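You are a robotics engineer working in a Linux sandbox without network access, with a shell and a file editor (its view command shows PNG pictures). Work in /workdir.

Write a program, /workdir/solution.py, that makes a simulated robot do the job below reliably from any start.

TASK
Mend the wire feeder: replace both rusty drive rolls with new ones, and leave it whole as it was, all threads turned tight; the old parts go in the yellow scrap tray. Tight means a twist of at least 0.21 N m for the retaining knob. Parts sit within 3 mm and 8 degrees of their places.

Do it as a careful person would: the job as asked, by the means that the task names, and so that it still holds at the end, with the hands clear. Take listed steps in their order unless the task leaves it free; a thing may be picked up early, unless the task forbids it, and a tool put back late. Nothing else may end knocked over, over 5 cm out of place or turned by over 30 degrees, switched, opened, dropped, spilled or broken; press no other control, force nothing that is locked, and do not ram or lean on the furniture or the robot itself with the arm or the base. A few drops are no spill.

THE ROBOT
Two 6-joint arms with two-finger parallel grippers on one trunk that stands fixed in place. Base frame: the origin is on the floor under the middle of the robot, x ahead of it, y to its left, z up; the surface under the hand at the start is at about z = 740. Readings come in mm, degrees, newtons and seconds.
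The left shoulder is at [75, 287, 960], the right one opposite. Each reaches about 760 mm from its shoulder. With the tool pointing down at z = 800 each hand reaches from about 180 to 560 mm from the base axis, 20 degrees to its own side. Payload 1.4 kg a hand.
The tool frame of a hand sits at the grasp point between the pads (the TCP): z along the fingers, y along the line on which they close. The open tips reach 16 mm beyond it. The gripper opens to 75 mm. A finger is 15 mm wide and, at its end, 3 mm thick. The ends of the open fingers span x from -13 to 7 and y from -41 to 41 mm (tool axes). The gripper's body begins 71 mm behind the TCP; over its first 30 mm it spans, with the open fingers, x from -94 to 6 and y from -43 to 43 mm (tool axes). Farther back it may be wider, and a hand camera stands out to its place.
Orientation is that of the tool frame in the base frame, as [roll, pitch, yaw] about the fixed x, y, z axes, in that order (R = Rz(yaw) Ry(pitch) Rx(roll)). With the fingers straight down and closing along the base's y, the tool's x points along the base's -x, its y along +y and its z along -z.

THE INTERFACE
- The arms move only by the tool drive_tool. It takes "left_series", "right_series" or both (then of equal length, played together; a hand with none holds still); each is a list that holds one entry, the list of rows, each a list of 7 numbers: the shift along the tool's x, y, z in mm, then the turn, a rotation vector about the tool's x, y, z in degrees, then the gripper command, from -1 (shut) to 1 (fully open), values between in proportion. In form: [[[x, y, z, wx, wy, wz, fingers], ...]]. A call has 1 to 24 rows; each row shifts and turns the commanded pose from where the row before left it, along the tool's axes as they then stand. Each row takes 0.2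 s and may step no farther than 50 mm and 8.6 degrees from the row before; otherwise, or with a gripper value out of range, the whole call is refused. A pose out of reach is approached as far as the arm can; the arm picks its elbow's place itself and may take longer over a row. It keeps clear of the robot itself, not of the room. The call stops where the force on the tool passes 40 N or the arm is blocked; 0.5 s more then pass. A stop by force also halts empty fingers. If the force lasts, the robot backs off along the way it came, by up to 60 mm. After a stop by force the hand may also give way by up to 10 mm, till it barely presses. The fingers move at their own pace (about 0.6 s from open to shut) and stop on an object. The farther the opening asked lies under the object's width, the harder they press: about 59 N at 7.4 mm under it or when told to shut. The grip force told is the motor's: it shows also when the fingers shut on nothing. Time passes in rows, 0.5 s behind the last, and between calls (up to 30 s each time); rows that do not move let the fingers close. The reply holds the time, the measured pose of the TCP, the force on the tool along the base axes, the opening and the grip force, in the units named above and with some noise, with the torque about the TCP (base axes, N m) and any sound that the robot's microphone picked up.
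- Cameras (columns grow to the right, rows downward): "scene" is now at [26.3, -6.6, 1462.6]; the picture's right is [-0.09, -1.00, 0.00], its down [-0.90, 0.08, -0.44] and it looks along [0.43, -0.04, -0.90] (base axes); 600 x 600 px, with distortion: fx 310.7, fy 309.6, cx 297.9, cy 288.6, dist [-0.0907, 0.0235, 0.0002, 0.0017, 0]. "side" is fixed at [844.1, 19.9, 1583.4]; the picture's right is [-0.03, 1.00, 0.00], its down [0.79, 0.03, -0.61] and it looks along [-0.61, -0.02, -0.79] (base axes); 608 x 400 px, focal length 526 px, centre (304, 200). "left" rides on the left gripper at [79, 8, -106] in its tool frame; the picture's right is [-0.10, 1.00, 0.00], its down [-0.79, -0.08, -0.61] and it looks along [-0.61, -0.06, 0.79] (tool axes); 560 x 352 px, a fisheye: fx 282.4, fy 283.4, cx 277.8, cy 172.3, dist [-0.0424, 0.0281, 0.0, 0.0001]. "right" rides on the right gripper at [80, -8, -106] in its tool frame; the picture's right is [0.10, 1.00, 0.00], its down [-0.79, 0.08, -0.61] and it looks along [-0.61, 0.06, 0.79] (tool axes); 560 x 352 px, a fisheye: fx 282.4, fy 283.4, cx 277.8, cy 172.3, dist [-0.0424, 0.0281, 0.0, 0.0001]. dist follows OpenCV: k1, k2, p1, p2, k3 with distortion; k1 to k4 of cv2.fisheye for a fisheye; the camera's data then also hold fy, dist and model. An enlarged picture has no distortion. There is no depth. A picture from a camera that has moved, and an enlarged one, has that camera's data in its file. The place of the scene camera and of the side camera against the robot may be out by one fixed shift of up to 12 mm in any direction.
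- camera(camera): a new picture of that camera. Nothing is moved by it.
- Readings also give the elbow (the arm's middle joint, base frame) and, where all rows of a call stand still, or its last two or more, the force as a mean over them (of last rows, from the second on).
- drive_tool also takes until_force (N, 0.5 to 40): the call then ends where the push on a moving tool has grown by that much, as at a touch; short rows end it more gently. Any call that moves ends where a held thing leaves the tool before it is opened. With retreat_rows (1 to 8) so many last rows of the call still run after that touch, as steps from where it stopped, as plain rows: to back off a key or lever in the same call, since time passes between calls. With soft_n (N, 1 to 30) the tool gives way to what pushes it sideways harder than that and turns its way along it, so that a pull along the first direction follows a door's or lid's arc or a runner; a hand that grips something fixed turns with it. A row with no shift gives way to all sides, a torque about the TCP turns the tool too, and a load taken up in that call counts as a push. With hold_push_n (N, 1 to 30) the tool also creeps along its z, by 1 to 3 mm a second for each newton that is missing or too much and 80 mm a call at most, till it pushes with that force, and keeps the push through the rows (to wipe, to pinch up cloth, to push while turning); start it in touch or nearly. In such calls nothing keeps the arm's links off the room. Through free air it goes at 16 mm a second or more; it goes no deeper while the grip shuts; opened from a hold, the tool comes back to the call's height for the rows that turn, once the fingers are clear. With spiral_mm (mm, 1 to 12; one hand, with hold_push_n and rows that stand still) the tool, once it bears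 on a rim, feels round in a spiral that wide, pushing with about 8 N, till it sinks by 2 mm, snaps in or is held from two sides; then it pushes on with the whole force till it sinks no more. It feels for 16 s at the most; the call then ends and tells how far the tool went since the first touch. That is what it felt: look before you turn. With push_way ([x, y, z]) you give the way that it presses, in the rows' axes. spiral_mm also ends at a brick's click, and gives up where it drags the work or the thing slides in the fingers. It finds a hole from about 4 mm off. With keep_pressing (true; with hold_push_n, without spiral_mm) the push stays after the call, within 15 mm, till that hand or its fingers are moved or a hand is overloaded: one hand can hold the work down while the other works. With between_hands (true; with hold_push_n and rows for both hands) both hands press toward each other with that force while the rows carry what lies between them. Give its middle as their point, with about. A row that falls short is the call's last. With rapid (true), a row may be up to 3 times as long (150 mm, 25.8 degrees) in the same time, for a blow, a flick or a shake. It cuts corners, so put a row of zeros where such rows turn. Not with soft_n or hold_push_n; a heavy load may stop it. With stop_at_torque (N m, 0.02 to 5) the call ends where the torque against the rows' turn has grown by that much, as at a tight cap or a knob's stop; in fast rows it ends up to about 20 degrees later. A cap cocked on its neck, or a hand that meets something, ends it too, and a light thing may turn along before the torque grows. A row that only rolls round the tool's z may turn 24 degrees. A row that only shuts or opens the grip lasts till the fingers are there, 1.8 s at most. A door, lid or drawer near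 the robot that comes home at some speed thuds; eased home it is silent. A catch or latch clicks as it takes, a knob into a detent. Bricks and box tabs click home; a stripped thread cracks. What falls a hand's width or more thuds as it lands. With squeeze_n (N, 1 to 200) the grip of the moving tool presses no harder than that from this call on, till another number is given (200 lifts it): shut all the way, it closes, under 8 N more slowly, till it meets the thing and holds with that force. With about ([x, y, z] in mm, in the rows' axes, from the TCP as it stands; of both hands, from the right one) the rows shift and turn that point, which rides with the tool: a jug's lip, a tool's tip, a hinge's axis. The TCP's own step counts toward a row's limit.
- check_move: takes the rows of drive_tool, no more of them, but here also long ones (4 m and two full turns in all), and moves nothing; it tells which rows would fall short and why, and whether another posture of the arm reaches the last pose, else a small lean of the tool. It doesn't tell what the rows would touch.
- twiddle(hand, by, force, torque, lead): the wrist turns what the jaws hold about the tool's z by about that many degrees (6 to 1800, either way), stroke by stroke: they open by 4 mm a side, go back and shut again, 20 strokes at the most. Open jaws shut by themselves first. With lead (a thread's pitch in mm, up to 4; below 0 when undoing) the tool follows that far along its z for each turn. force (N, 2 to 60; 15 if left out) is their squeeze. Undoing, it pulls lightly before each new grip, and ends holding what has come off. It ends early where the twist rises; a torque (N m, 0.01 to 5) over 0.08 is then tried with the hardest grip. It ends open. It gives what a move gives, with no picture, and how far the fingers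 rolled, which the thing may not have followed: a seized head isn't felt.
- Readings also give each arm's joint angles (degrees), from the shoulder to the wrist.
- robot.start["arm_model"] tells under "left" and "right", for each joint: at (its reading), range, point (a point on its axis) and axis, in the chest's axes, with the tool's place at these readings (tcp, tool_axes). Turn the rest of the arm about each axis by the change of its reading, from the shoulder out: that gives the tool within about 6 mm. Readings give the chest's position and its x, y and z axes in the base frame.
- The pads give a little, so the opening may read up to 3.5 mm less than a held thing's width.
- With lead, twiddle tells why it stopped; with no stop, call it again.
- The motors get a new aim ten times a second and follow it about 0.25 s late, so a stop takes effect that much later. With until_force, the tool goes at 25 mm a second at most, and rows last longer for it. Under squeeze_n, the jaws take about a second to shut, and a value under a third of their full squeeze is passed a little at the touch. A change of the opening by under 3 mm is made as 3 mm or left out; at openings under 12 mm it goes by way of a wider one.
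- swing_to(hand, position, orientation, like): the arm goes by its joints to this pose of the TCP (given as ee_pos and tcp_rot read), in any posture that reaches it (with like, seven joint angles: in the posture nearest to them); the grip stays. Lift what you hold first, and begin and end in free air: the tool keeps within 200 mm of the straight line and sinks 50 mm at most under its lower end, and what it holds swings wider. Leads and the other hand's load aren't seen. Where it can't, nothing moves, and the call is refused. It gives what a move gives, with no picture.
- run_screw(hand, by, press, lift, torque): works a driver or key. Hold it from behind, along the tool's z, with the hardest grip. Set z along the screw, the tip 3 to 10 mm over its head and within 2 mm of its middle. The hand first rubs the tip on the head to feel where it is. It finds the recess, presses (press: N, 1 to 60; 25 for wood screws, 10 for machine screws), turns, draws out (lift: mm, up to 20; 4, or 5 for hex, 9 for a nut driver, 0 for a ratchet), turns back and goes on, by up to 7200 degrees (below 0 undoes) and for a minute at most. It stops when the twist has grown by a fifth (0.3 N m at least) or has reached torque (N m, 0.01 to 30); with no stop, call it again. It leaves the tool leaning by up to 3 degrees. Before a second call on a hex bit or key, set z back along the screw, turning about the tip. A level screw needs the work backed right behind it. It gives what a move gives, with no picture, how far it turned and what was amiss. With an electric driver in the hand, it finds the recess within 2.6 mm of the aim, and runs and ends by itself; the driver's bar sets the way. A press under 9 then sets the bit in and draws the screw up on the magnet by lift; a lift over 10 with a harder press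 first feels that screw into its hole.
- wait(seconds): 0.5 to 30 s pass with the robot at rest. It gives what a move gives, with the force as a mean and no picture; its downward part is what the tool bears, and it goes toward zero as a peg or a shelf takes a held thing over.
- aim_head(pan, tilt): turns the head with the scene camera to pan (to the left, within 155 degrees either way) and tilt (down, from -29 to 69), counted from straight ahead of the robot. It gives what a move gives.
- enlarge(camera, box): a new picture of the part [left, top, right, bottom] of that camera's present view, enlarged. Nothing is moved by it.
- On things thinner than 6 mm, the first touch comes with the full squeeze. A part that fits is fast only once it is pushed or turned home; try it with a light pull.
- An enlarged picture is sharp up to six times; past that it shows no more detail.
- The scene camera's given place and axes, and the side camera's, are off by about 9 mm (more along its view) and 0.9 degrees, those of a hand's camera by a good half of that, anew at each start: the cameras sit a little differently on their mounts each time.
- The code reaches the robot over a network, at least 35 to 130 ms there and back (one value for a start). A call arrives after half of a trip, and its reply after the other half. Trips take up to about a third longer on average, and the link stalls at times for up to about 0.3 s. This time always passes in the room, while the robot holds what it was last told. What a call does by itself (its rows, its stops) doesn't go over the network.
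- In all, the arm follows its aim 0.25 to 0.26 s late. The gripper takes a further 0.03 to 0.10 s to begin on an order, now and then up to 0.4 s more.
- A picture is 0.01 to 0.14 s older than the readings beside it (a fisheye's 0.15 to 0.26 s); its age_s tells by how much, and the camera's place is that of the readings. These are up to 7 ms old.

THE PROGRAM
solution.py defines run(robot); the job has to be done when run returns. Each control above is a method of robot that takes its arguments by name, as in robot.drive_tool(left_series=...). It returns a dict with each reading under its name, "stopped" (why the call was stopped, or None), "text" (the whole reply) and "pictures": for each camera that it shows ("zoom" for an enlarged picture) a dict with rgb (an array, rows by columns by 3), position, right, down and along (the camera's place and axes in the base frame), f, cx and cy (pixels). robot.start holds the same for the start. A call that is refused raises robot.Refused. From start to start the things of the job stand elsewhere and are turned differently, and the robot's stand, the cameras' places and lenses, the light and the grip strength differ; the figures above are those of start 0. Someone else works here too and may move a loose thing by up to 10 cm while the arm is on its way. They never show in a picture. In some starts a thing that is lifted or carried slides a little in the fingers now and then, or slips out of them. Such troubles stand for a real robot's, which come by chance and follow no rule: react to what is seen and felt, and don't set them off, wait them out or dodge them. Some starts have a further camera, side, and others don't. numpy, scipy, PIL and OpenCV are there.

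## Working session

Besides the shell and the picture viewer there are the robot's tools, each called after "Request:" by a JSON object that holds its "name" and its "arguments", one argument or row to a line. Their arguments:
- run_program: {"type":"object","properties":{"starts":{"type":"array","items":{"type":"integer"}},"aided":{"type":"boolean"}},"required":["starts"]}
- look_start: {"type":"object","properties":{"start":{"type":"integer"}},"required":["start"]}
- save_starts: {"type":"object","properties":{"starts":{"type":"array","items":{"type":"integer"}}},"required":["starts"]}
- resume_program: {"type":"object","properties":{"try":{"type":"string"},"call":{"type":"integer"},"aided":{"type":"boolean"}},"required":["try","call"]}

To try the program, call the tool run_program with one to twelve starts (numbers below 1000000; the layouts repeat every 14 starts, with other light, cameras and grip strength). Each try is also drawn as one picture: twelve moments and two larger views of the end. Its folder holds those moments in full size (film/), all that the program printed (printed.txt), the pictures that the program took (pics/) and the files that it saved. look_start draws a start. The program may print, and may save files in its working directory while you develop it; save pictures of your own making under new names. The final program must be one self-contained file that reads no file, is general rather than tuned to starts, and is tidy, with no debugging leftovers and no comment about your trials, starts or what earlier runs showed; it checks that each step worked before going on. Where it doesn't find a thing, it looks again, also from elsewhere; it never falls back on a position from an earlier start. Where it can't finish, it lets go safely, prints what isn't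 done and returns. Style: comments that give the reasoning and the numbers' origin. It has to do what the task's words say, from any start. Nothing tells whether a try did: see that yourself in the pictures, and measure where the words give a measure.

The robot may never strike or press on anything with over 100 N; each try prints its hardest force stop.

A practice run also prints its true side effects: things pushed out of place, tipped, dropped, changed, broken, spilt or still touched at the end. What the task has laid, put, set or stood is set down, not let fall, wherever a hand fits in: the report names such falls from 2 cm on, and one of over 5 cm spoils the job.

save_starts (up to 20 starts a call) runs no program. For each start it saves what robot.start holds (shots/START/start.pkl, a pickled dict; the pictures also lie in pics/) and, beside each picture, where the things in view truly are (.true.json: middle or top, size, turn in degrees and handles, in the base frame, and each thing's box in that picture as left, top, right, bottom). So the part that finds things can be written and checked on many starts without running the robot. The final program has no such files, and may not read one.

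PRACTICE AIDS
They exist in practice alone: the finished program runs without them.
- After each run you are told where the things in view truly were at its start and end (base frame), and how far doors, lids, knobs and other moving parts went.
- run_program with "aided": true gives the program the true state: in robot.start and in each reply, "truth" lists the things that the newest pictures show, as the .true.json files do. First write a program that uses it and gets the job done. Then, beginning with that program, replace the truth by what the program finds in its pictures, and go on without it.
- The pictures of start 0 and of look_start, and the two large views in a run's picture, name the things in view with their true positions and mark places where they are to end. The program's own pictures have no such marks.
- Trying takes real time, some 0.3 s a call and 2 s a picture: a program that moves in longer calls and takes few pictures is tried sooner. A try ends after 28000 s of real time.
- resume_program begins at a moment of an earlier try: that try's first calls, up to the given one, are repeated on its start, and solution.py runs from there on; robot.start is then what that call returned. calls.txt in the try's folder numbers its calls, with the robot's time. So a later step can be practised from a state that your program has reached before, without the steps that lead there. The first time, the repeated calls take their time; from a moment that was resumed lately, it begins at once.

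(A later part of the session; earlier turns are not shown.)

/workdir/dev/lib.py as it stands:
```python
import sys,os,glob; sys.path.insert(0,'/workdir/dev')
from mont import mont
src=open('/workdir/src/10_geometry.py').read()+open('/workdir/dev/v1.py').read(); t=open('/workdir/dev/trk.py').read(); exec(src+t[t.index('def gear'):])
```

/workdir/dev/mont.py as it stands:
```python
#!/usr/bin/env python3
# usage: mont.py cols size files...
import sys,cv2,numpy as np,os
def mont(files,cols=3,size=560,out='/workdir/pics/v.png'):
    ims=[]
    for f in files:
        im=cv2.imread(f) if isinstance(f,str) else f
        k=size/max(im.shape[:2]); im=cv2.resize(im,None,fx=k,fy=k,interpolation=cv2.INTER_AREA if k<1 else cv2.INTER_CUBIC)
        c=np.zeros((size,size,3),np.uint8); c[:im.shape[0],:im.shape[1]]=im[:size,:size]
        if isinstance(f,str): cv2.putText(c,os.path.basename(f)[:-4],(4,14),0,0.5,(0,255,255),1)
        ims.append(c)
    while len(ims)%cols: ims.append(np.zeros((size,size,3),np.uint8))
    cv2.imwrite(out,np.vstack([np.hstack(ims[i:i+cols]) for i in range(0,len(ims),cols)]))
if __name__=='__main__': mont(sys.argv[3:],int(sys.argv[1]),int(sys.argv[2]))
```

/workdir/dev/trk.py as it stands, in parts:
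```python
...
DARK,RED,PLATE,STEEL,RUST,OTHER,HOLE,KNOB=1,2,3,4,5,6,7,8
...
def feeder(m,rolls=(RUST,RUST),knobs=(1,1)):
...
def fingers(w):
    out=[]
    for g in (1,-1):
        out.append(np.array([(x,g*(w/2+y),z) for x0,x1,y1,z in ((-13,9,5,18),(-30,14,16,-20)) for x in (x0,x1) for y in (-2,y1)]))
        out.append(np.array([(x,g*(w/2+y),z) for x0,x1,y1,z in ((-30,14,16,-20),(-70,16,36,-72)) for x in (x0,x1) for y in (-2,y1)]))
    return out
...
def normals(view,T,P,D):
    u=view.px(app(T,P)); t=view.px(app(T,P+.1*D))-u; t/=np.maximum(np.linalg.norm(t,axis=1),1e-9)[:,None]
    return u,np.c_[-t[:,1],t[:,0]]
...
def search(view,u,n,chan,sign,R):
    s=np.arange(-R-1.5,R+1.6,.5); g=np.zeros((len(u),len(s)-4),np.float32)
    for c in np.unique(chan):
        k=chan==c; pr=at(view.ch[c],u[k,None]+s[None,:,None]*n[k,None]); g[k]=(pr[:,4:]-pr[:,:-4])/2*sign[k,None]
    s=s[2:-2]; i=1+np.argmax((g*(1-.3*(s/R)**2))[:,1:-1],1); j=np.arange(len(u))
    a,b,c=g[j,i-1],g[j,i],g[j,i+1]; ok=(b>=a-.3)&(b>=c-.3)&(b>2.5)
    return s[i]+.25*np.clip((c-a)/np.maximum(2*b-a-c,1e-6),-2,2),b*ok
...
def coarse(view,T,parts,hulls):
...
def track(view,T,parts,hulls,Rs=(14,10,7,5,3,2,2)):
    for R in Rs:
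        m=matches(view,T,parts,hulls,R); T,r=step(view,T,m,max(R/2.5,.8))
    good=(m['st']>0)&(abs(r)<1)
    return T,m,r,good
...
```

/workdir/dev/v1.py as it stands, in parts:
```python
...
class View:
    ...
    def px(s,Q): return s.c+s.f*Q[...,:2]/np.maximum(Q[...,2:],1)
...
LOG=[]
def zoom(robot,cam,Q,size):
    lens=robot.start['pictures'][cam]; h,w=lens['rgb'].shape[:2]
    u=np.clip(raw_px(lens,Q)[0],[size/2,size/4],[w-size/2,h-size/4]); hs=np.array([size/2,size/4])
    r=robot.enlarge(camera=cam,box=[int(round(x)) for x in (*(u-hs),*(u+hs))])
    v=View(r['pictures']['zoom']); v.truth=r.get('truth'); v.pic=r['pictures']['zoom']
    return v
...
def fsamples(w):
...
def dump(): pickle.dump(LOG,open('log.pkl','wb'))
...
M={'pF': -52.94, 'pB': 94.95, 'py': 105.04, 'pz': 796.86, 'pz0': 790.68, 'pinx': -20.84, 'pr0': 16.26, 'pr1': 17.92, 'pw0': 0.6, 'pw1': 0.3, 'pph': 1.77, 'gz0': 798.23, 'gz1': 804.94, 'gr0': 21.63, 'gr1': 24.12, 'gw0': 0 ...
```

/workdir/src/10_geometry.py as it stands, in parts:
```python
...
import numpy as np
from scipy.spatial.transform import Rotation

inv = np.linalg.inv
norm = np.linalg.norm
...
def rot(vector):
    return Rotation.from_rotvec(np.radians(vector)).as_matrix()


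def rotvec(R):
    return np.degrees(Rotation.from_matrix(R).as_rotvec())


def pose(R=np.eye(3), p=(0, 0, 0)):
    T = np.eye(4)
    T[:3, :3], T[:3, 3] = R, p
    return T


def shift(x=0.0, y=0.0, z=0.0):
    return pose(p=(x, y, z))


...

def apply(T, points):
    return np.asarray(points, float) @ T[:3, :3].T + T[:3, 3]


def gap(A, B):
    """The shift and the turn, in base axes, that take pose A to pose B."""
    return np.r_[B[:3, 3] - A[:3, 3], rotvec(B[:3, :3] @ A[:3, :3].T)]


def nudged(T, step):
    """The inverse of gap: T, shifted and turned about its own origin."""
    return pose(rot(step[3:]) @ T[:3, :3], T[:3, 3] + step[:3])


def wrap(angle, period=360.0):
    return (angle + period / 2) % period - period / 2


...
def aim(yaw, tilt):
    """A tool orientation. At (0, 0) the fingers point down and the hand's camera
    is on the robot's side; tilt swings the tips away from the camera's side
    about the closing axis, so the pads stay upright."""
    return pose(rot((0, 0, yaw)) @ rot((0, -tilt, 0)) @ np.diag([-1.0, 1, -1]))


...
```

Request:
{"name": "run_program", "arguments": {
  "starts": [9],
  "aided": true
}}

```text
start 9: the program ran to its end; ended at 156 s after 64 calls; force stops 0; side effects: none; picture: runs/010_start9/film.png
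truly, at the start (base frame, mm): drive roll middle [387.0, 270.0, 746.0], turned 171.0 degrees; drive roll middle [251.0, 384.0, 746.0], turned 38.0 degrees; retaining knob middle [345.0, 134.0, 835.0], turned -90.0 degrees; retaining knob middle [345.0, 66.0, 835.0], turned -90.0 degrees; rusty drive roll middle [345.0, 134.0, 817.0], turned -90.0 degrees; rusty drive roll middle [345.0, 66.0, 817.0], turned -90.0 degrees; feeder scrap top [246.0, -158.0, 744.0], turned -83.0 degrees; yellow scrap tray middle [246.0, -158.0, 755.0], turned -83.0 degrees; wire feeder leaflet middle [582.0, 7.0, 873.0], turned -105.0 degrees
truly, at the end (base frame, mm): drive roll middle [387.0, 270.0, 746.0], turned 171.0 degrees; drive roll middle [251.0, 384.0, 746.0], turned 38.0 degrees; retaining knob middle [345.0, 134.0, 835.0], turned -90.0 degrees; retaining knob middle [345.0, 66.0, 835.0], turned -90.0 degrees; rusty drive roll middle [345.0, 134.0, 817.0], turned -90.0 degrees; rusty drive roll middle [345.0, 66.0, 817.0], turned -90.0 degrees; feeder scrap top [246.0, -158.0, 744.0], turned -83.0 degrees; yellow scrap tray middle [246.0, -158.0, 755.0], turned -83.0 degrees; wire feeder leaflet middle [582.0, 7.0, 873.0], turned -105.0 degrees
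right_width: 75.0
right_grasp_force: 0.0
right_joint angles: [-0.4, 26.8, 0.0, 93.3, 59.9, 90.5, -0.3]
right_elbow: [199.0, -301.1, 1196.1]
left joints allow a turn about the tool's z of: [30.0, -210.0]
chest position: [0.1, -0.0, 960.3]
chest axes: [[1.0, 0.0, 0.0], [0.0, 1.0, 0.0], [0.0, 0.0, 1.0]]
head pan, tilt: [7.0, 68.8]
arcs 39.4 [ 3.8  -3.26  0.56 -0.2  -0.59 -0.1 ]
arcs+z 72.8 [ 5.7  -4.36  1.06 -0.3  -0.39 -0.23]
grips 90.0 [ 5.7  -3.16  2.06 -0.1  -0.39 -0.13]
both 137.1 [ 8.4  -5.26  1.06 -0.2  -0.49 -0.21]
2.0999999999999943 [11.8  -2.44  0.46  0.3  -0.4   0.53] None
2.1999999999999886 [12.   -1.94  1.66  0.3  -0.1   0.38] None
2.200000000000017 [11.7  -1.94  1.56  0.2  -0.2   0.47] None
2.1999999999999886 [13.9  -2.54  3.26  0.1  -0.39  0.43] None
rapid 156.1 [10.5  -5.76  4.16 -0.3  -0.3  -0.25]
every row is in reach
{'stopped': None, 'text': 'left hand would fall short: row 2 (row 2: joint 4 at its end (1 is at the shoulder); short by 162.0 mm and 0.0 degrees; no clear posture reaches the last pose from here)', 'left hand would fall short': 'row 2 (row 2: joint 4 at its end (1 is at the shoulder); short by 162.0 mm and 0.0 degrees; no clear posture reaches the last pose from here)', 'truth': [{'name': 'drive roll', 'centre': [387.0, 270.0, 746.0], 'size': [40.0, 40.0, 12.0], 'yaw': 171.0, 'tilt': 0, 'foot_top_z': [740.0, 752.0]}, {'name': 'drive roll', 'centre': [251.0, 384.0, 746.0], 'size': [40.0, 40.0, 12.0], 'yaw': 38.0, 'tilt': 0, 'foot_top_z': [740.0, 752.0]}, {'name': 'retaining knob', 'centre': [345.0, 134.0, 835.0], 'size': [29.0, 29.0, 24.0], 'yaw': -90.0, 'tilt': 0, 'foot_top_z': [823.0, 847.0]}, {'name': 'retaining knob', 'centre': [345.0, 66.0, 835.0], 'size': [29.0, 29.0, 24.0], 'yaw': -90.0, 'tilt': 0, 'foot_top_z': [823.0, 847.0]}, {'name':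 'rusty drive roll', 'centre': [345.0, 134.0, 817.0], 'size': [40.0, 40.0, 12.0], 'yaw': -90.0, 'tilt': 0, 'foot_top_z': [811.0, 823.0]}, {'name': 'rusty drive roll', 'centre': [345.0, 66.0, 817.0], 'size': [40.0, 40.0, 12.0], 'yaw': -90.0, 'tilt': 0, 'foot_top_z': [811.0, 823.0]}, {'name': 'feeder scrap', 'top': [246.0, -158.0, 744.0], 'size': [144.0, 124.0], 'yaw': -83.0}, {'name': 'yellow scrap tray', 'centre': [246.0, -158.0, 755.0], 'size': [150.0, 130.0, 30.0], 'yaw': -83.0, 'tilt': 0, 'foot_top_z': [740.0, 770.0]}, {'name': 'wire feeder leaflet', 'centre': [582.0, 7.0, 873.0], 'size': [420.0, 193.0, 265.0], 'yaw': -105.0, 'tilt': 0, 'foot_top_z': [740.0, 1005.0]}], 'pictures': {}}
```

```bash
cd /workdir; head -12 runs/010_start9/printed.txt | cut -c1-400; cd dev; cat > t5.py <<'E'
from lib import *
from scipy.linalg import expm
K=shift(350,250,0); GK=shift(3,0,-8)
P=lambda a,z=900,t=10:K@shift(z=z)@aim(a,t)@GK
def rows(a0,a1,z0,z1,st=8):
    n=int(np.ceil(abs(a1-a0)/st)); W=[P(a0+(a1-a0)*i/n,z0+(z1-z0)*i/n) for i in range(n+1)]
    return [np.r_[(inv(a)@b)[:3,3],rotvec((inv(a)@b)[:3,:3])] for a,b in zip(W,W[1:])]
def scr(r):
    w=np.radians(r[3:]); X=np.zeros((4,4)); X[:3,:3]=[[0,-w[2],w[1]],[w[2],0,-w[0]],[-w[1],w[0],0]]; X[:3,3]=r[:3]; return expm(X)
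conv={'a':lambda r:pose(rot(r[3:]),r[:3]),'b':lambda r:pose(rot(r[3:]))@shift(*r[:3]),'c':scr,'r1':lambda r:pose(rot(r[3:].round(1)),r[:3].round(1)),'r2':lambda r:pose(rot(r[3:].round(2)),r[:3].round(2))}
for k,f in conv.items():
    T=P(-90); out=[]
    for z,st,a1 in ((900,8,45),(907,8,45),(907,8,45),(900,25,90)):
        for i in range(4):
            for r in rows(-90,a1,900,z,st)+rows(a1,-90,900,900,st)*0+[x for x in rows(a1,-90,900,900,st)]: T=T@f(r)
            T=shift(z=900-z)@T
        out.append(gap(T,P(-90)))
    print(k,np.array(out))
E
python3 t5.py
```

```text
0 4.1 [-0.5  -2.36  1.26 -0.2  -0.49 -0.21]
0 5.8 [ 1.2  -1.26  1.16 -0.2  -0.59 -0.2 ]
time: 5.8
left_ee_pos: [348.8, 255.6, 906.2]
left_tcp_rot: [-179.4, 9.8, 90.3]
left_ft_force: [0.9, -0.3, 0.2]
left_ft_torque: [-0.01, -0.01, -0.04]
left_width: 75.0
left_grasp_force: 0.0
left_joint angles: [11.6, 7.1, 0.0, 112.9, 58.5, 80.3, -78.1]
left_elbow: [110.7, 289.1, 1222.0]
right_ee_pos: [397.0, -304.0, 884.1]
a [[ 0. -0. -0.  0.  0. -0.]
 [ 0. -0. -0.  0.  0. -0.]
 [ 0. -0. -0.  0.  0. -0.]
 [ 0. -0. -0.  0.  0. -0.]]
b [[ -8.2    3.39  -0.     0.     0.    -0.  ]
 [-16.39   6.79  -0.     0.     0.    -0.  ]
 [-24.59  10.18  -0.     0.     0.    -0.  ]
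 [-51.18  10.18  -0.     0.     0.    -0.  ]]
c [[ -4.1    1.7   -0.     0.     0.    -0.  ]
 [ -8.21   3.4   -0.     0.     0.    -0.  ]
 [-12.31   5.1   -0.     0.     0.    -0.  ]
 [-25.78   5.1   -0.     0.     0.    -0.  ]]
r1 [[ 4.09 -1.71 -0.01  0.   -0.    0.  ]
 [ 6.85 -2.66  0.02  0.   -0.   -0.  ]
 [ 9.61 -3.62  0.04  0.   -0.    0.  ]
 [10.66 -3.61  3.02  0.   -0.   -0.  ]]
r2 [[ 0.05 -0.02  0.39  0.   -0.   -0.  ]
 [ 0.21 -0.09  0.5   0.   -0.   -0.  ]
 [ 0.37 -0.17  0.62  0.   -0.   -0.  ]
 [ 0.17 -0.17  0.73  0.   -0.   -0.  ]]
```

```bash
cd /workdir; ls shots/4 shots/4/pics; python3 dev/mont.py 3 600 shots/4/pics/000_scene.png shots/6/pics/000_scene.png shots/11/pics/000_scene.png shots/7/pics/000_scene.png start0/pics/000_side.png shots/6/pics/000_left.png; python3 - <<'E'
import pickle,numpy as np
for i in range(14):
    s=pickle.load(open(f'/workdir/shots/{i}/start.pkl','rb'))
    import json
    t=json.load(open(f'/workdir/shots/{i}/pics/000_scene.true.json')); t=t['things'] if isinstance(t,dict) else t
    k=[o['centre'] for o in t if o['name']=='retaining knob']; l=[(o['centre'],o['yaw']) for o in t if 'leaflet' in o['name']]
    print(i,k[:1],l,s['left_ee_pos'],s['right_ee_pos'],s['head pan, tilt'],list(s['pictures']))
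print(s['arm_model']['left'])
E
```

```text
shots/4:
pics
start.pkl

shots/4/pics:
000_left.json
000_left.png
000_left.true.json
000_right.json
000_right.png
000_right.true.json
000_scene.json
000_scene.png
000_scene.true.json
000_side.json
000_side.png
000_side.true.json
0 [[395.0, 34.0, 835.0]] [([640.0, 100.0, 873.0], -90.0)] [252.8, 102.8, 1031.6] [309.3, -128.2, 1002.4] [-5.2, 64.1] ['scene', 'right', 'left', 'side']
1 [[445.0, 34.0, 835.0]] [] [295.5, 156.2, 1002.2] [258.2, -92.7, 1002.2] [-0.7, 59.9] ['scene', 'right', 'left', 'side']
2 [[495.0, 34.0, 835.0]] [] [254.4, 96.3, 1002.4] [308.8, -128.5, 1002.6] [-1.5, 58.5] ['scene', 'right', 'left', 'side']
3 [[445.0, 84.0, 835.0]] [([675.0, 99.0, 873.0], -84.0)] [311.1, 141.1, 1026.8] [256.8, -95.6, 1002.2] [-3.3, 61.9] ['scene', 'right', 'left', 'side']
4 [[495.0, 134.0, 835.0]] [] [310.2, 285.5, 1002.0] [270.8, -20.2, 1002.7] [8.1, 57.9] ['scene', 'right', 'left', 'side']
5 [[395.0, 84.0, 835.0]] [([619.0, -22.0, 873.0], -102.0)] [321.8, 269.3, 1001.9] [265.6, -58.9, 1002.5] [0.5, 68.8] ['scene', 'right', 'left', 'side']
6 [[445.0, 134.0, 835.0]] [([695.0, 190.0, 873.0], -89.0)] [328.6, 221.1, 1002.6] [270.6, -27.1, 1002.6] [4.1, 60.8] ['scene', 'right', 'left', 'side']
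7 [[345.0, -16.0, 835.0]] [([593.0, 13.0, 873.0], -77.0)] [257.0, 97.8, 1002.1] [287.4, -171.3, 1002.5] [-11.5, 61.4] ['scene', 'right', 'left', 'side']
8 [[345.0, 34.0, 835.0]] [([612.0, 74.0, 873.0], -83.0)] [307.7, 132.5, 1002.5] [300.0, -143.8, 1001.9] [-23.6, 68.8] ['scene', 'right', 'left', 'side']
9 [[345.0, 134.0, 835.0]] [([582.0, 7.0, 873.0], -105.0)] [257.8, 299.7, 1001.2] [397.0, -303.8, 884.1] [7.0, 68.8] ['scene', 'right', 'left', 'side']
10 [[395.0, 134.0, 835.0]] [([691.0, 195.0, 873.0], -94.0)] [317.7, 236.0, 1002.2] [271.4, -18.6, 1002.9] [9.6, 64.1] ['scene', 'right', 'left', 'side']
11 [[445.0, -66.0, 835.0]] [] [266.4, 63.4, 1002.9] [284.6, -173.7, 1024.2] [-19.8, 63.3] ['scene', 'right', 'left', 'side']
12 [[445.0, 34.0, 835.0]] [] [292.9, 160.9, 1002.4] [311.2, -121.9, 1002.3] [-10.9, 62.7] ['scene', 'right', 'left', 'side']
13 [[445.0, -66.0, 835.0]] [] [272.1, 30.4, 1003.7] [282.6, -177.8, 1002.1] [-22.3, 62.0] ['scene', 'right', 'left', 'side']
{'at': [46.6, 22.39, 0.01, 72.14, 84.87, 90.24, 46.42], 'range': [[-148.0, 173.0], [-88.0, 118.0], [0.0, 0.0], [2.0, 175.0], [-88.0, 88.0], [2.0, 178.0], [-118.0, 118.0]], 'point': [[60.0, 300.0, -40.9], [73.7, 285.5, 0.0], [73.7, 285.5, 0.0], [142.8, 212.4, 244.1], [313.9, 31.5, 284.6], [341.6, 2.2, 211.0], [314.8, 30.8, 175.3]], 'axis': [[0.0, 0.0, -1.0], [0.7266, 0.6871, 0.0], [0.0, 0.0, 0.0], [0.7266, 0.6871, 0.0], [0.7266, 0.6871, 0.0], [0.6871, -0.7265, 0.0105], [-0.0103, 0.0047, 0.9999]], 'slides': [False, False, False, False, False, False, False], 'tcp': [272.2, 30.3, 43.8], 'tool_axes': [[-0.9999, 0.003, -0.0103], [0.0031, 1.0, -0.0047], [0.0103, -0.0047, -0.9999]]}
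```

View /workdir/pics/v.png

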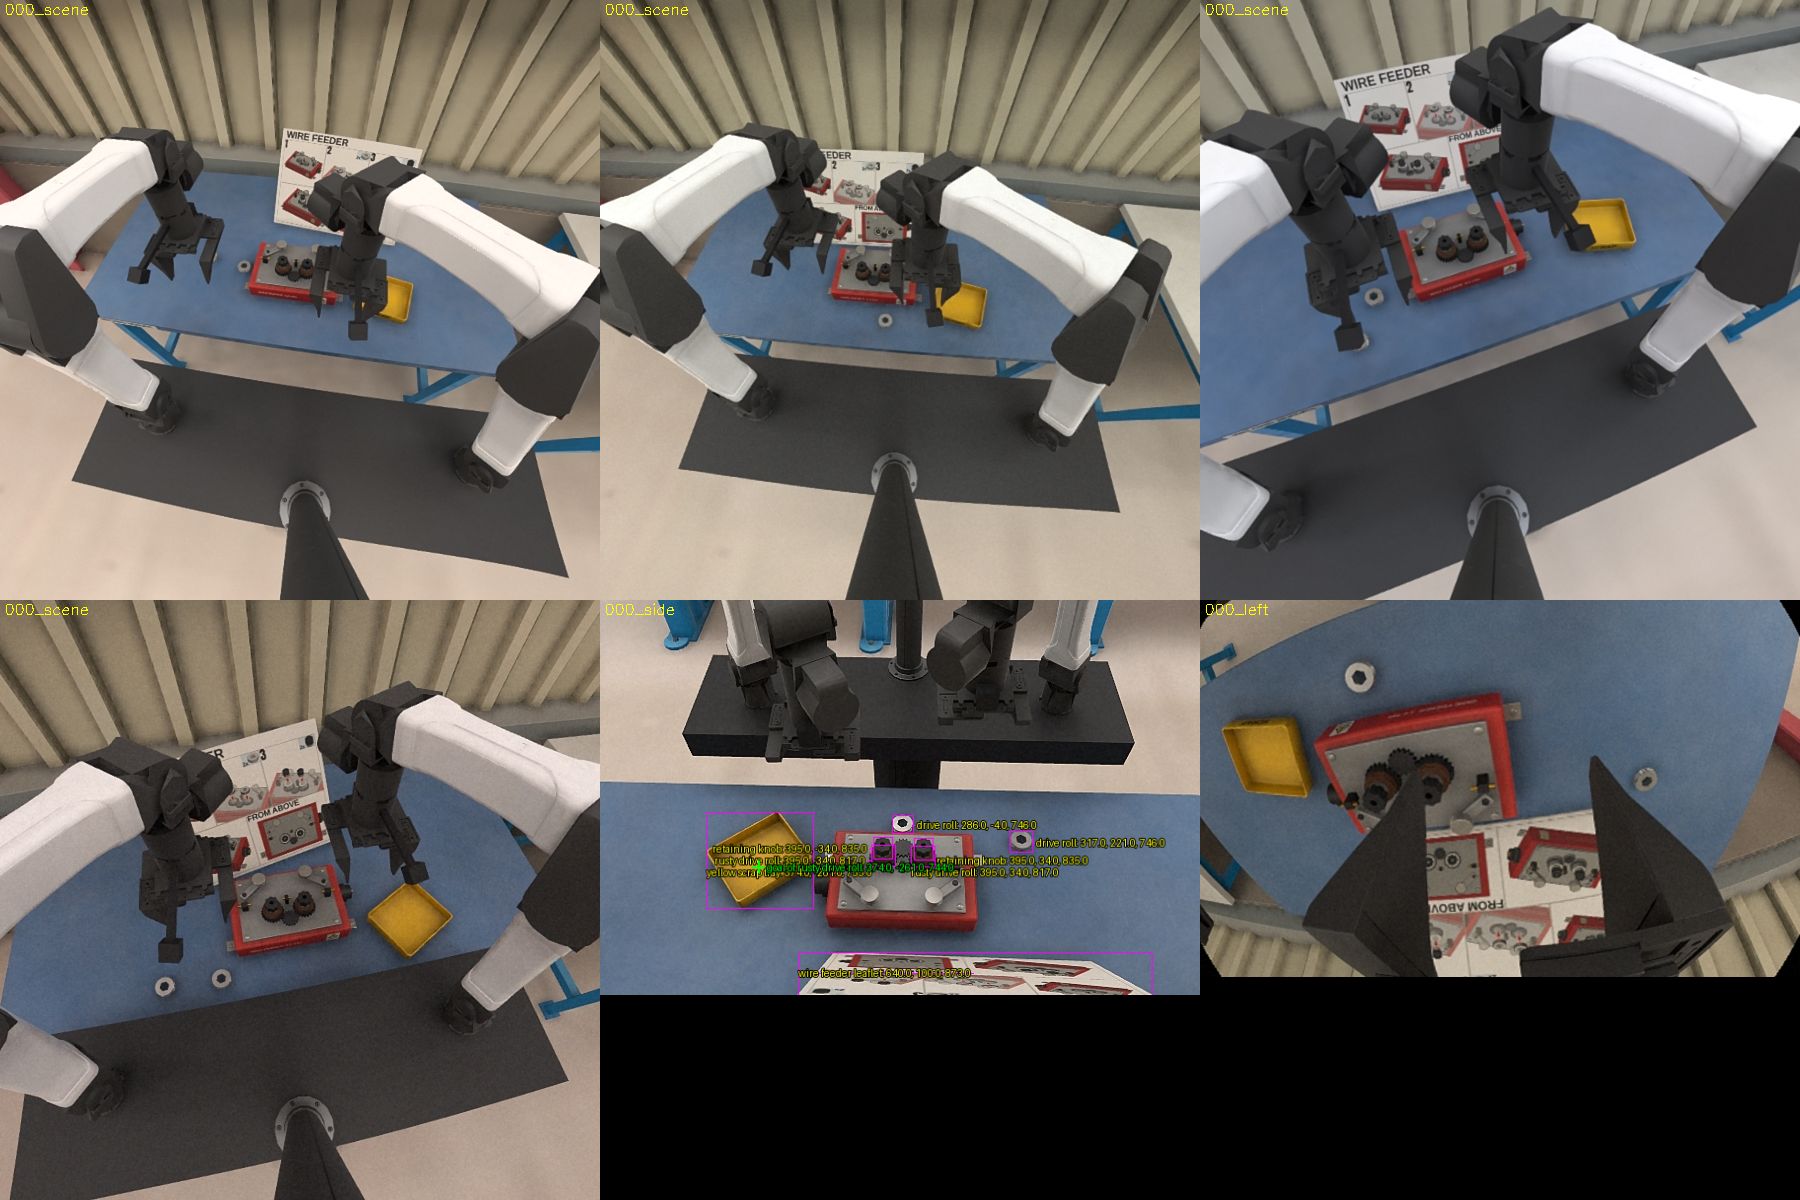

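```bash
cd /workdir; python3 - <<'E'
s=open('src/10_geometry.py').read()
s=s.replace("""    return Rotation.from_rotvec(np.radians(vector)).as_matrix()
""","""    return cv2.Rodrigues(np.radians(np.asarray(vector, float)))[0]
""").replace("""    return np.degrees(Rotation.from_matrix(R).as_rotvec())
""","""    return np.degrees(cv2.Rodrigues(np.ascontiguousarray(R))[0].ravel())
""").replace("from scipy.spatial.transform import Rotation\n","")
s=s.replace('''def apply(T, points):''','''def squared(axes, origin):
    """The pose with these three axes, whose figures come rounded."""
    U, _, Vt = np.linalg.svd(np.array(axes, float).T)
    return pose(U @ Vt, origin)


def apply(T, points):''')
open('src/10_geometry.py','w').write(s)
E
cat > src/40_arm.py <<'E'
# ---------------------------------------------------------------- the arms

class Chain:
    """One arm's kinematics, from the model that the robot gives at the start."""

    JOINTS = [0, 1, 3, 4, 5, 6]     # the third of the seven readings never moves

    def __init__(self, start, side):
        model, chest = start['arm_model'][side], np.array(start['chest position'])
        self.at, limits, points, axes = (
            np.array(model[key], float)[self.JOINTS] for key in ('at', 'range', 'point', 'axis'))
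        self.points = points + chest
        self.axes = axes / norm(axes, axis=1)[:, None]
        self.low, self.high = limits.T
        self.tool = squared(model['tool_axes'], model['tcp'] + chest)

    def forward(self, q):
        """The tool's pose, and how it changes per degree of each joint."""
        R, p, axes, points = np.eye(3), np.zeros(3), [], []
        for axis, point, angle in zip(self.axes, self.points, q - self.at):
            axes.append(R @ axis)
            points.append(R @ point + p)
            R = R @ rot(axis * angle)
            p = points[-1] - R @ point
        T = pose(R, p) @ self.tool
        return T, np.c_[np.radians(np.cross(axes, T[:3, 3] - points)), axes].T

    def inverse(self, T, q):
        """The joints for pose T, near q. Where a joint's range ends, the
        position is kept and the orientation gives way."""
        q, weight = np.array(q, float), np.array([1, 1, 1, .3, .3, .3])
        for _ in range(40):
            F, J = self.forward(q)
            J, miss = J * weight[:, None], gap(F, T) * weight
            step = np.linalg.solve(J.T @ J + 1e-4 * np.eye(6), J.T @ miss)
            ended = ((q <= self.low) & (step < 0)) | ((q >= self.high) & (step > 0))
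            if ended.any():
                J[:, ended] = 0
                step = np.linalg.solve(J.T @ J + 1e-4 * np.eye(6), J.T @ miss)
            size = abs(step).max()
            q = np.clip(q + step * min(1, 20 / max(size, 1e-9)), self.low, self.high)
            if size < 0.01:
                break
        return q

    def seed(self, T):
        """Joints to start the search from: the arm faces the pose, half
        stretched, and the last joint makes up the yaw."""
        x, y = T[:2, 3] - self.points[0, :2]
        bearing = np.degrees(np.arctan2(y, x))
        yaw = np.degrees(np.arctan2(-T[0, 1], T[1, 1]))
        return np.clip([-bearing, 40, 90, 50, 90, wrap(yaw - bearing)], self.low, self.high)


class Arm:
    """An arm that is told where its tool is truly to go.

    The joints read up to some degrees wrong. Each look at the feeder tells where
    the hand truly is, and a Kalman filter puts that down to six joint offsets
    and a shift of the arm's foot, so that it carries over to other postures.
    """

    # A joint rests this many degrees short of its command (measured by
    # reversing each joint in small steps).
    STICTION = np.array([.22, .65, .35, .2, .28, .28])

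    def __init__(self, robot, side):
        self.robot, self.side = robot, side
        self.chain = Chain(robot.start, side)
        self.errors = np.zeros(9)
        self.doubt = np.diag([1.0, 1, 1, 2, 2, 2, 8, 8, 5]) ** 2
        self.rest = np.zeros(6)         # what the latest look left unexplained
        self.opening = 75.0             # as commanded
        self.take(robot.start)
        self.command = self.reading
        self.mount = inv(self.reading) @ camera_pose(robot.start['pictures'][side])

    def take(self, reply):
        def value(name):
            return np.array(reply[f'{self.side}_{name}'], float)
        roll, pitch, yaw = value('tcp_rot')
        self.reading = pose(rot((0, 0, yaw)) @ rot((0, pitch, 0)) @ rot((roll, 0, 0)), value('ee_pos'))
        self.q = self.chain.inverse(self.reading, value('joint angles')[Chain.JOINTS])
        self.force, self.torque = value('ft_force'), value('ft_torque')
        self.width = float(value('width'))

    def modelled(self, q):
        return shift(*self.errors[6:]) @ self.chain.forward(q + self.errors[:6])[0]

    def placed(self, q):
        """Where the tool truly is when the joints read q."""
        return nudged(self.modelled(q), self.rest)

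    @property
    def now(self):
        return self.placed(self.q)

    def learn(self, T):
        """Takes in that the tool has been seen to be at T."""
        self.doubt += np.diag([.05] * 6 + [.3] * 3) ** 2
        H = np.c_[self.chain.forward(self.q + self.errors[:6])[1], np.eye(6)[:, :3]]
        gain = self.doubt @ H.T @ inv(H @ self.doubt @ H.T + np.diag([.8] * 3 + [.25] * 3) ** 2)
        self.errors += gain @ gap(self.modelled(self.q), T)
        self.doubt -= gain @ H @ self.doubt
        self.rest = gap(self.modelled(self.q), T)

    def joints(self, T, near=None):
        """The readings at which the tool is truly at T, or as near as it gets."""
        chain, offsets = self.chain, self.errors[:6]
        T = shift(*-self.errors[6:]) @ nudged(T, -self.rest)
        q = chain.seed(T) if near is None else near
        # 2 degrees are kept from each end, for the friction lead.
        return chain.inverse(T, q + offsets, chain.low + offsets + 2, chain.high + offsets - 2) - offsets

    def reaches(self, T, slack=0.5):
        return abs(gap(self.placed(self.joints(T)), T)).max() < slack

    def send(self, steps, **options):
        """Plays (joints, opening) pairs as rows. Returns False if it was stopped."""
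        for first in range(0, len(steps), 24):
            rows = []
            for q, self.opening in steps[first:first + 24]:
                row = np.zeros(6)
                if q is not None:
                    # The robot rounds a row to 0.1; unless that is followed
                    # here, its command and ours drift apart.
                    D = inv(self.command) @ self.chain.forward(q)[0]
                    row = np.r_[D[:3, 3], rotvec(D[:3, :3])].round(1)
                    self.command = self.command @ pose(rot(row[3:]), row[:3])
                rows.append([*row.tolist(), float(np.clip(self.opening / 37.5 - 1, -1, 1))])
            reply = self.robot.drive_tool(**{self.side + '_series': [rows]}, **options)
            self.take(reply)
            if reply['stopped']:
                self.command = self.reading
                return False
        return True

    def rows(self, way, pace, turn, lead=True):
        """Joint commands through the joint positions of way, at most pace mm
        and turn degrees apart, each ahead by the friction it will meet."""
        out, last, ahead = [], self.chain.inverse(self.command, self.q), np.zeros(6)
        before = self.q
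        for q in way:
            if lead:
                ahead = np.clip(ahead + (q - before) / 0.3, -1, 1)
            goal, before = q + ahead * self.STICTION, q
            poses = [self.chain.forward(last + (goal - last) * t)[0] for t in np.linspace(0, 1, 7)]
            gaps = np.array([gap(A, B) for A, B in zip(poses, poses[1:])])
            n = int(6 * max(norm(gaps[:, :3], axis=1).max() / pace, norm(gaps[:, 3:], axis=1).max() / turn)) + 1
            out += [last + (goal - last) * (i + 1) / n for i in range(n)]
            last = goal
        return out

    def through(self, poses):
        way = [self.q]
        for T in poses:
            way.append(self.joints(T, way[-1]))
        return way[1:]

    def move(self, T, pace=30, opening=None, **options):
        """A straight move, for short ways."""
        A, step = self.now, gap(self.now, T)
        n = int(norm(step[:3]) / 25) + 1
        way = self.through([nudged(A, step * (i + 1) / n) for i in range(n)])
        return self.play(self.rows(way, pace, 8) + [None], opening, **options)

    def swing(self, T, opening=None):
        """A move by the joints, for long ways through free air."""
        return self.play(self.rows([self.joints(T)], 35, 8) + [None], opening)

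    def play(self, rows, opening=None, **options):
        opening = self.opening if opening is None else opening
        return self.send([(q, opening) for q in rows], **options)

    def grip(self, opening):
        self.play([None, None], opening)

    def settle(self, T, within=0.5, height=1.0):
        """Creeps to T against the joints' friction; a joint that hasn't
        budged gets a little more each time."""
        more = np.zeros(6)
        for _ in range(8):
            miss = gap(self.now, T)
            if norm(miss[:2]) < within and abs(miss[2]) < height and norm(miss[3:]) < 1:
                return True
            before, step = self.q, self.joints(T, self.q) - self.q
            way = np.sign(step) * (abs(step) > 0.06)
            more = np.where(more * way > 0, more, 0)
            self.play(self.rows([before + step + 0.85 * way * self.STICTION + more], 30, 8, lead=False))
            more = np.where(abs(self.q - before) < 0.05, more + 0.1 * way, 0)
        return False


E
python3 - <<'E'
s=open('/workdir/src/40_arm.py').read()
s=s.replace('''    def inverse(self, T, q):
        """The joints for pose T, near q. Where a joint's range ends, the
        position is kept and the orientation gives way."""
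''','''    def inverse(self, T, q, low=-np.inf, high=np.inf):
        """The joints for pose T, near q. Where a joint is at low or high, the
        position is kept and the orientation gives way."""
''').replace("((q <= self.low) & (step < 0)) | ((q >= self.high) & (step > 0))","((q <= low) & (step < 0)) | ((q >= high) & (step > 0))").replace("1e-9)), self.low, self.high)","1e-9)), low, high)")
open('/workdir/src/40_arm.py','w').write(s)
E
cat > dev/hooks.py <<'E'


# ======================= development only =======================
import pickle, os, time
np.set_printoptions(precision=2, suppress=True, linewidth=220)
class Tap:
    """Logs every call; replays the first calls of an earlier log."""
    def __init__(s, robot, replay=None, upto=0):
        s.robot = robot; s.Refused = getattr(robot, 'Refused', RuntimeError); s.old = []; s.n = 0
        s.f = open('calls.pkl', 'wb') if robot is not None else None
        if replay:
            s.old = load_calls(replay); s.start = s.old[0][2]; s.old = s.old[1:upto + 1]
        else: s.start = robot.start
        s.keep('start', {}, s.start); s.last = s.start
    def keep(s, name, kw, r):
        if s.f is None: return
        r = dict(r); r['pictures'] = {k: dict(p, rgb=cv2.imencode('.png', np.asarray(p['rgb']))[1].tobytes()) for k, p in r.get('pictures', {}).items()}
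        pickle.dump((name, kw, r), s.f); s.f.flush()
    def __getattr__(s, name):
        def call(**kw):
            if s.n < len(s.old):
                n0, kw0, r = s.old[s.n]
                if n0 != name: raise RuntimeError(f'replay: call {s.n + 1} was {n0}, now {name}')
                if name == 'drive_tool':
                    for side, arm in ARMS.items():
                        k = side + '_series'
                        if k in kw:
                            for row in kw[k][0][::-1]: arm.command = arm.command @ inv(pose(rot(row[3:6]), row[:3]))
                            for row in kw0[k][0]: arm.command = arm.command @ pose(rot(row[3:6]), row[:3])
                kw = kw0
            elif s.robot is None: raise EOFError
            else: r = getattr(s.robot, name)(**kw)
            s.n += 1; s.keep(name, kw, r); s.last = r
            if r.get('truth'): s.truth = r['truth']
            if 'time' in r: s.t = r['time']
            if r.get('stopped'): print(f'   [{s.n}] STOP', r['stopped'])
            for k in r:
                if 'sound' in k or 'heard' in k: print(f'   [{s.n}] SOUND', r[k])
            return r
        return call
def load_calls(path):
    out = []
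    with open(path if path.endswith('.pkl') else f'/workdir/runs/{path}/calls.pkl', 'rb') as f:
        while True:
            try: n, kw, r = pickle.load(f)
            except (EOFError, pickle.UnpicklingError): break
            for p in r['pictures'].values(): p['rgb'] = cv2.imdecode(np.frombuffer(p['rgb'], np.uint8), 1)
            out.append((n, kw, r))
    return out
ARMS = {}
_init = Arm.__init__
def _arm_init(s, robot, side): _init(s, robot, side); ARMS[side] = s
Arm.__init__ = _arm_init
def show(a, tag=''):
    print(f'[{a.robot.n}] {tag:8s} t={a.robot.__dict__.get("t",0):.1f} now', a.now[:3, 3], 'lag', gap(a.reading, a.command), 'F', a.force, 'T', a.torque, 'w', a.width)
def things(t, name):
    t = t['truth'] if 'truth' in t else t; t = t['things'] if isinstance(t, dict) else t
    return [o for o in t if o['name'] == name]
def tr(t, name): return [(o['centre'], o['yaw'], o['tilt']) for o in things(t, name)]
E
cat > dev/e4.py <<'E'
def camera_pose(p): return squared([p['right'],p['down'],p['along']],p['position'])
def look(a,point=(0,0,-5),size=260,tag='',**kw):
    v=zoom(a.robot,a.side,apply(inv(a.mount),point),size); v.M=inv(a.mount)
    LOG.append(dict(tag=tag,side=a.side,pic=v.pic,now=a.now,mount=a.mount,w=a.width,q=a.q,truth=v.truth,n=a.robot.n,**kw)); return v
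def calibrate(s):
    vs=[]
    for w in (68,36):
        s.play([None]*3,w); vs.append((zoom(s.robot,s.side,[0,.14,1],200),s.width))
    M0=inv(s.mount); x=np.zeros(6); PR=np.array([4,4,7,.35,.35,.35]); Mof=lambda x:pose(rot(x[3:]),x[:3])@M0
    for R in [45,40,30,20,15,10,8,6,4,3,2,2]:
        sig=max(R/2.5,.6); H=np.diag(1/PR**2); b=-x/PR**2; rs=[]
        for v,w in vs:
            P,D=fsamples(w); u,n=normals(v,Mof(x),P,D); k=(u>4).all(1)&(u<555).all(1); P,u,n=P[k],u[k],n[k]
            r,st=search(v,u,n,np.zeros(len(u),int),np.ones(len(u)),R)
            J=np.array([((v.px(apply(Mof(x+.01*e),P))-u)*n).sum(1)/.01 for e in np.eye(6)]).T
            W=(st>0)/(1+(r/sig)**2)**2/sig**2; H=H+J.T@(W[:,None]*J); b=b+J.T@(W*r); rs.append((abs(r)<1)&(st>0))
        x+=np.linalg.solve(H,b)
    s.mount=inv(Mof(x)); print('mount',s.side,x,np.concatenate(rs).mean())
def fix(s,Tf,parts,hulls=(),wide=False,tag='',size=280,point=(20,0,30),learn=True,**kw):
    v=look(s,point,size,tag,**kw); T=v.M@inv(s.now)@Tf; H=[apply(v.M,h) for h in [*fingers(s.width),*hulls]]
    if wide: T=coarse(v,T,parts,H)
    T,m,r,good=track(v,T,parts,H,(14,10,7,5,3,2,2) if wide else (8,6,4,3,2,2)); new=Tf@inv(T)@v.M
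    print('   fix',tag,len(r),good.mean().round(2),gap(s.now,new))
    if learn: s.learn(new)
    LOG[-1].update(now=s.now,Tf=Tf); return v
GK=shift(3,0,-8); GR=shift(1.5,0,-10.5)
def arc(L,K,a0,a1,z0,z1,tilt,off=np.zeros(3)):
    n=int(np.ceil(abs(a1-a0)/23)); return L.rows(L.through([shift(*off)@K@shift(z=z0+(z1-z0)*i/n)@aim(a0+(a1-a0)*i/n,tilt)@GK for i in range(1,n+1)]),100,25.3)
def part1(robot):
    c=np.mean([k['centre'] for k in things(robot.start,'retaining knob')],0); Tf=shift(c[0],c[1],0)
    L=Arm(robot,'left'); R=Arm(robot,'right')
    L.swing(shift(200,540,960)@aim(50,0)); R.swing(shift(200,-540,960)@aim(-50,0))
    robot.aim_head(pan=0,tilt=62); robot.camera(camera='scene'); robot.camera(camera='left')
    L.swing(shift(300,330,880)@aim(20,0)); calibrate(L)
    L.swing(shift(300,330,930)@aim(0,0),45)
    rolls=[RUST,RUST]; knobs=[1,1]; st=lambda:dict(rolls=list(rolls),knobs=list(knobs))
    k,g,tilt=0,1,10
    K=Tf@shift(0,34*g,0); A=aim(-22.5,tilt)
    L.swing(K@shift(z=900)@A@GK); fix(L,Tf,feeder(M,rolls,knobs),wide=True,**st())
    for yaw,z in ((-90,890),(45,890),(-22.5,870)):
        L.swing(K@shift(z=z)@aim(yaw,tilt)@GK); fix(L,Tf,feeder(M,rolls,knobs),**st()); look(L,apply(inv(L.now)@Tf,[0,0,810]),130,'close',**st())
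    z=840; a0,a1=-22.5-90,-22.5+90; off=np.zeros(3)
    L.swing(K@shift(z=860)@aim(a0,tilt)@GK,38); L.move(K@shift(z=z)@aim(a0,tilt)@GK); L.settle(K@shift(z=z)@aim(a0,tilt)@GK,1)
    for i in range(16):
        p0=(L.now@inv(GK))[:3,3]-K[:3,3]
        rows=arc(L,K,a0,a1,z+2,z+12,tilt); L.play([None]+rows,24,rapid=True); p1=(L.now@inv(GK))[:3,3]-K[:3,3]
        t=zoom(robot,'left',[0,0,1],100).truth if i in(0,1,5,9) or i>10 else None
        print(i,robot.t,p0,p1,'w',L.width,L.force,L.torque,gap(L.reading,L.command),tr(t,'retaining knob')[k] if t else '')
        if p1[2]-p0[2]>6: break
        if i: off+=.6*([0,0,z]-p0)
        z+=1.25/2
        L.play([None]+arc(L,K,a1,a0,z+2,z,tilt,off),38,rapid=True)
    knobs[k]=0
    L.move(K@shift(z=875)@aim(a1,tilt)@GK); L.swing(K@shift(z=875)@A@GK); show(L,'held')
    v=look(L,(-3,0,8),100,'heldknob',**st()); print(tr(v.truth,'retaining knob'),(L.now@inv(GK))[:3,3]); fix(L,Tf,feeder(M,rolls,knobs),tag='heldknobw',learn=False,**st())
    P=Tf@shift(-33,72*g,0)
    L.move(P@shift(z=875)@A@GK); look(L,(-3,0,8),100,'heldknob',**st()); L.move(P@shift(z=820)@A@GK,15); show(L,'abv'); L.move(P@shift(z=811)@A@GK,3); show(L,'dn'); look(L,(-3,0,8),100,'heldknob',**st()); L.grip(44); L.move(P@shift(z=850)@A@GK)
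    v=look(L,apply(inv(L.now)@P,[0,0,810]),100,'parked',**st()); print(tr(v.truth,'retaining knob'))
    L.move(K@shift(z=870)@A@GR,opening=54); look(L,apply(inv(L.now)@P,[0,0,810]),100,'parked',**st()); fix(L,Tf,feeder(M,rolls,knobs),tag='stud',**st()); L.move(K@shift(z=840)@A@GR); look(L,apply(inv(L.now)@K,[0,0,817]),100,'studc',**st())
    L.move(K@shift(z=817)@A@GR,10); L.settle(K@shift(z=817)@A@GR,1); L.grip(35); show(L,'roll'); look(L,(0,0,5),130,'onshaft',**st())
    for z in (835,880): L.move(K@shift(z=z)@A@GR,5 if z<850 else 25); show(L,'lift')
    rolls[k]=0; v=look(L,(0,0,5),130,'heldroll',**st()); print(tr(v.truth,'rusty drive roll'),(L.now@inv(GR))[:3,3])
    P=shift(450,380,0); L.swing(P@shift(z=880)@aim(0,tilt)@GR); look(L,(0,0,5),130,'heldroll',**st()); L.move(P@shift(z=760)@aim(0,tilt)@GR); L.move(P@shift(z=744)@aim(0,tilt)@GR,5); show(L,'dn'); L.grip(55); L.move(P@shift(z=800)@aim(0,tilt)@GR)
    v=look(L,apply(inv(L.now)@P,[0,0,746]),130,'rustytable'); print(tr(v.truth,'rusty drive roll')); L.move(P@shift(z=880)@aim(0,tilt)@GR,opening=75)
    for z,yaw,t in ((880,0,10),(870,-60,0),(870,40,10),(860,-20,25),(845,-20,10)):
        L.swing(K@shift(z=z)@aim(yaw,t)); fix(L,Tf,feeder(M,rolls,knobs),tag='bare',size=240,learn=z>865,**st()); look(L,apply(inv(L.now)@K,[0,0,815]),90,'shaft',**st())
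    L.move(K@shift(z=885)@A)
    N=min(tr(robot.start,'drive roll'),key=lambda r:r[0][1]); P=shift(*N[0][:2],0); yaw=-20+wrap(N[1]+90,60); B=aim(yaw,tilt); print(N,yaw)
    for z in (885,820,775):
        (L.swing if z>880 else L.move)(P@shift(z=z)@B@GR,opening=62); look(L,apply(inv(L.now)@P,[0,0,746]),130,'newtable')
    L.move(P@shift(z=747.5)@B@GR,10); L.settle(P@shift(z=747.5)@B@GR,1); show(L,'pick'); L.grip(34); show(L,'pick'); L.move(P@shift(z=800)@B@GR); look(L,(0,0,5),130,'heldnew'); L.move(P@shift(z=880)@B@GR)
    A=aim(-20,tilt); L.swing(K@shift(z=880)@A@GR); look(L,(0,0,5),130,'heldnew',**st()); L.move(K@shift(z=850)@A@GR); v=look(L,(0,0,5),130,'heldnew',**st()); fix(L,Tf,feeder(M,rolls,knobs),tag='heldneww',learn=False,**st())
    print(tr(v.truth,'drive roll'),(L.now@inv(GR))[:3,3]); show(L,'end')
    return L,Tf
def run(robot):
    try: part1(Tap(robot))
    finally: pickle.dump(LOG,open('log.pkl','wb'))
E
cat > dev/mk2.sh <<'E'
#!/bin/bash
cd /workdir; (cat src/10_geometry.py src/40_arm.py; sed -n '1,/^class Kin/p' dev/v1.py | head -n -1; tail -2 dev/v1.py; sed -n '/^def gear/,$p' dev/trk.py; cat dev/hooks.py $@) > solution.py
E
chmod +x dev/mk2.sh; dev/mk2.sh dev/e4.py; python3 - <<'E'
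import pickle,time
exec(open('/workdir/solution.py').read())
class Rb: start=pickle.load(open('/workdir/shots/9/start.pkl','rb'))
a=Arm(Rb,'left'); t=time.time()
for T in (shift(200,540,960)@aim(50,0),shift(500,0,885)@aim(-20,0),shift(500,0,885)@aim(-20,20),shift(345,134,847)@aim(-112,10),shift(345,134,847)@aim(67,10)): print(a.joints(T),gap(a.placed(a.joints(T)),T))
print((time.time()-t)/10)
E
```

```text
[-58.43  10.86  97.28  71.86  90.    -8.42] [0. 0. 0. 0. 0. 0.]
[33.19 74.53 10.   86.   89.97 13.34] [ 18.79 -12.29  15.32   5.22   7.9   -0.14]
[34.72 57.08 41.6  61.93 94.99 13.87] [ 0. -0.  0.  0.  0.  0.]
[ 32.69  19.1  112.4   46.63  80.18 -79.15] [ 0. -0.  0.  0.  0.  0.]
[ 27.72  19.05 112.47  49.32  99.97  94.8 ] [ 0. -0.  0.  0.  0.  0.]
0.0020596981048583984
```

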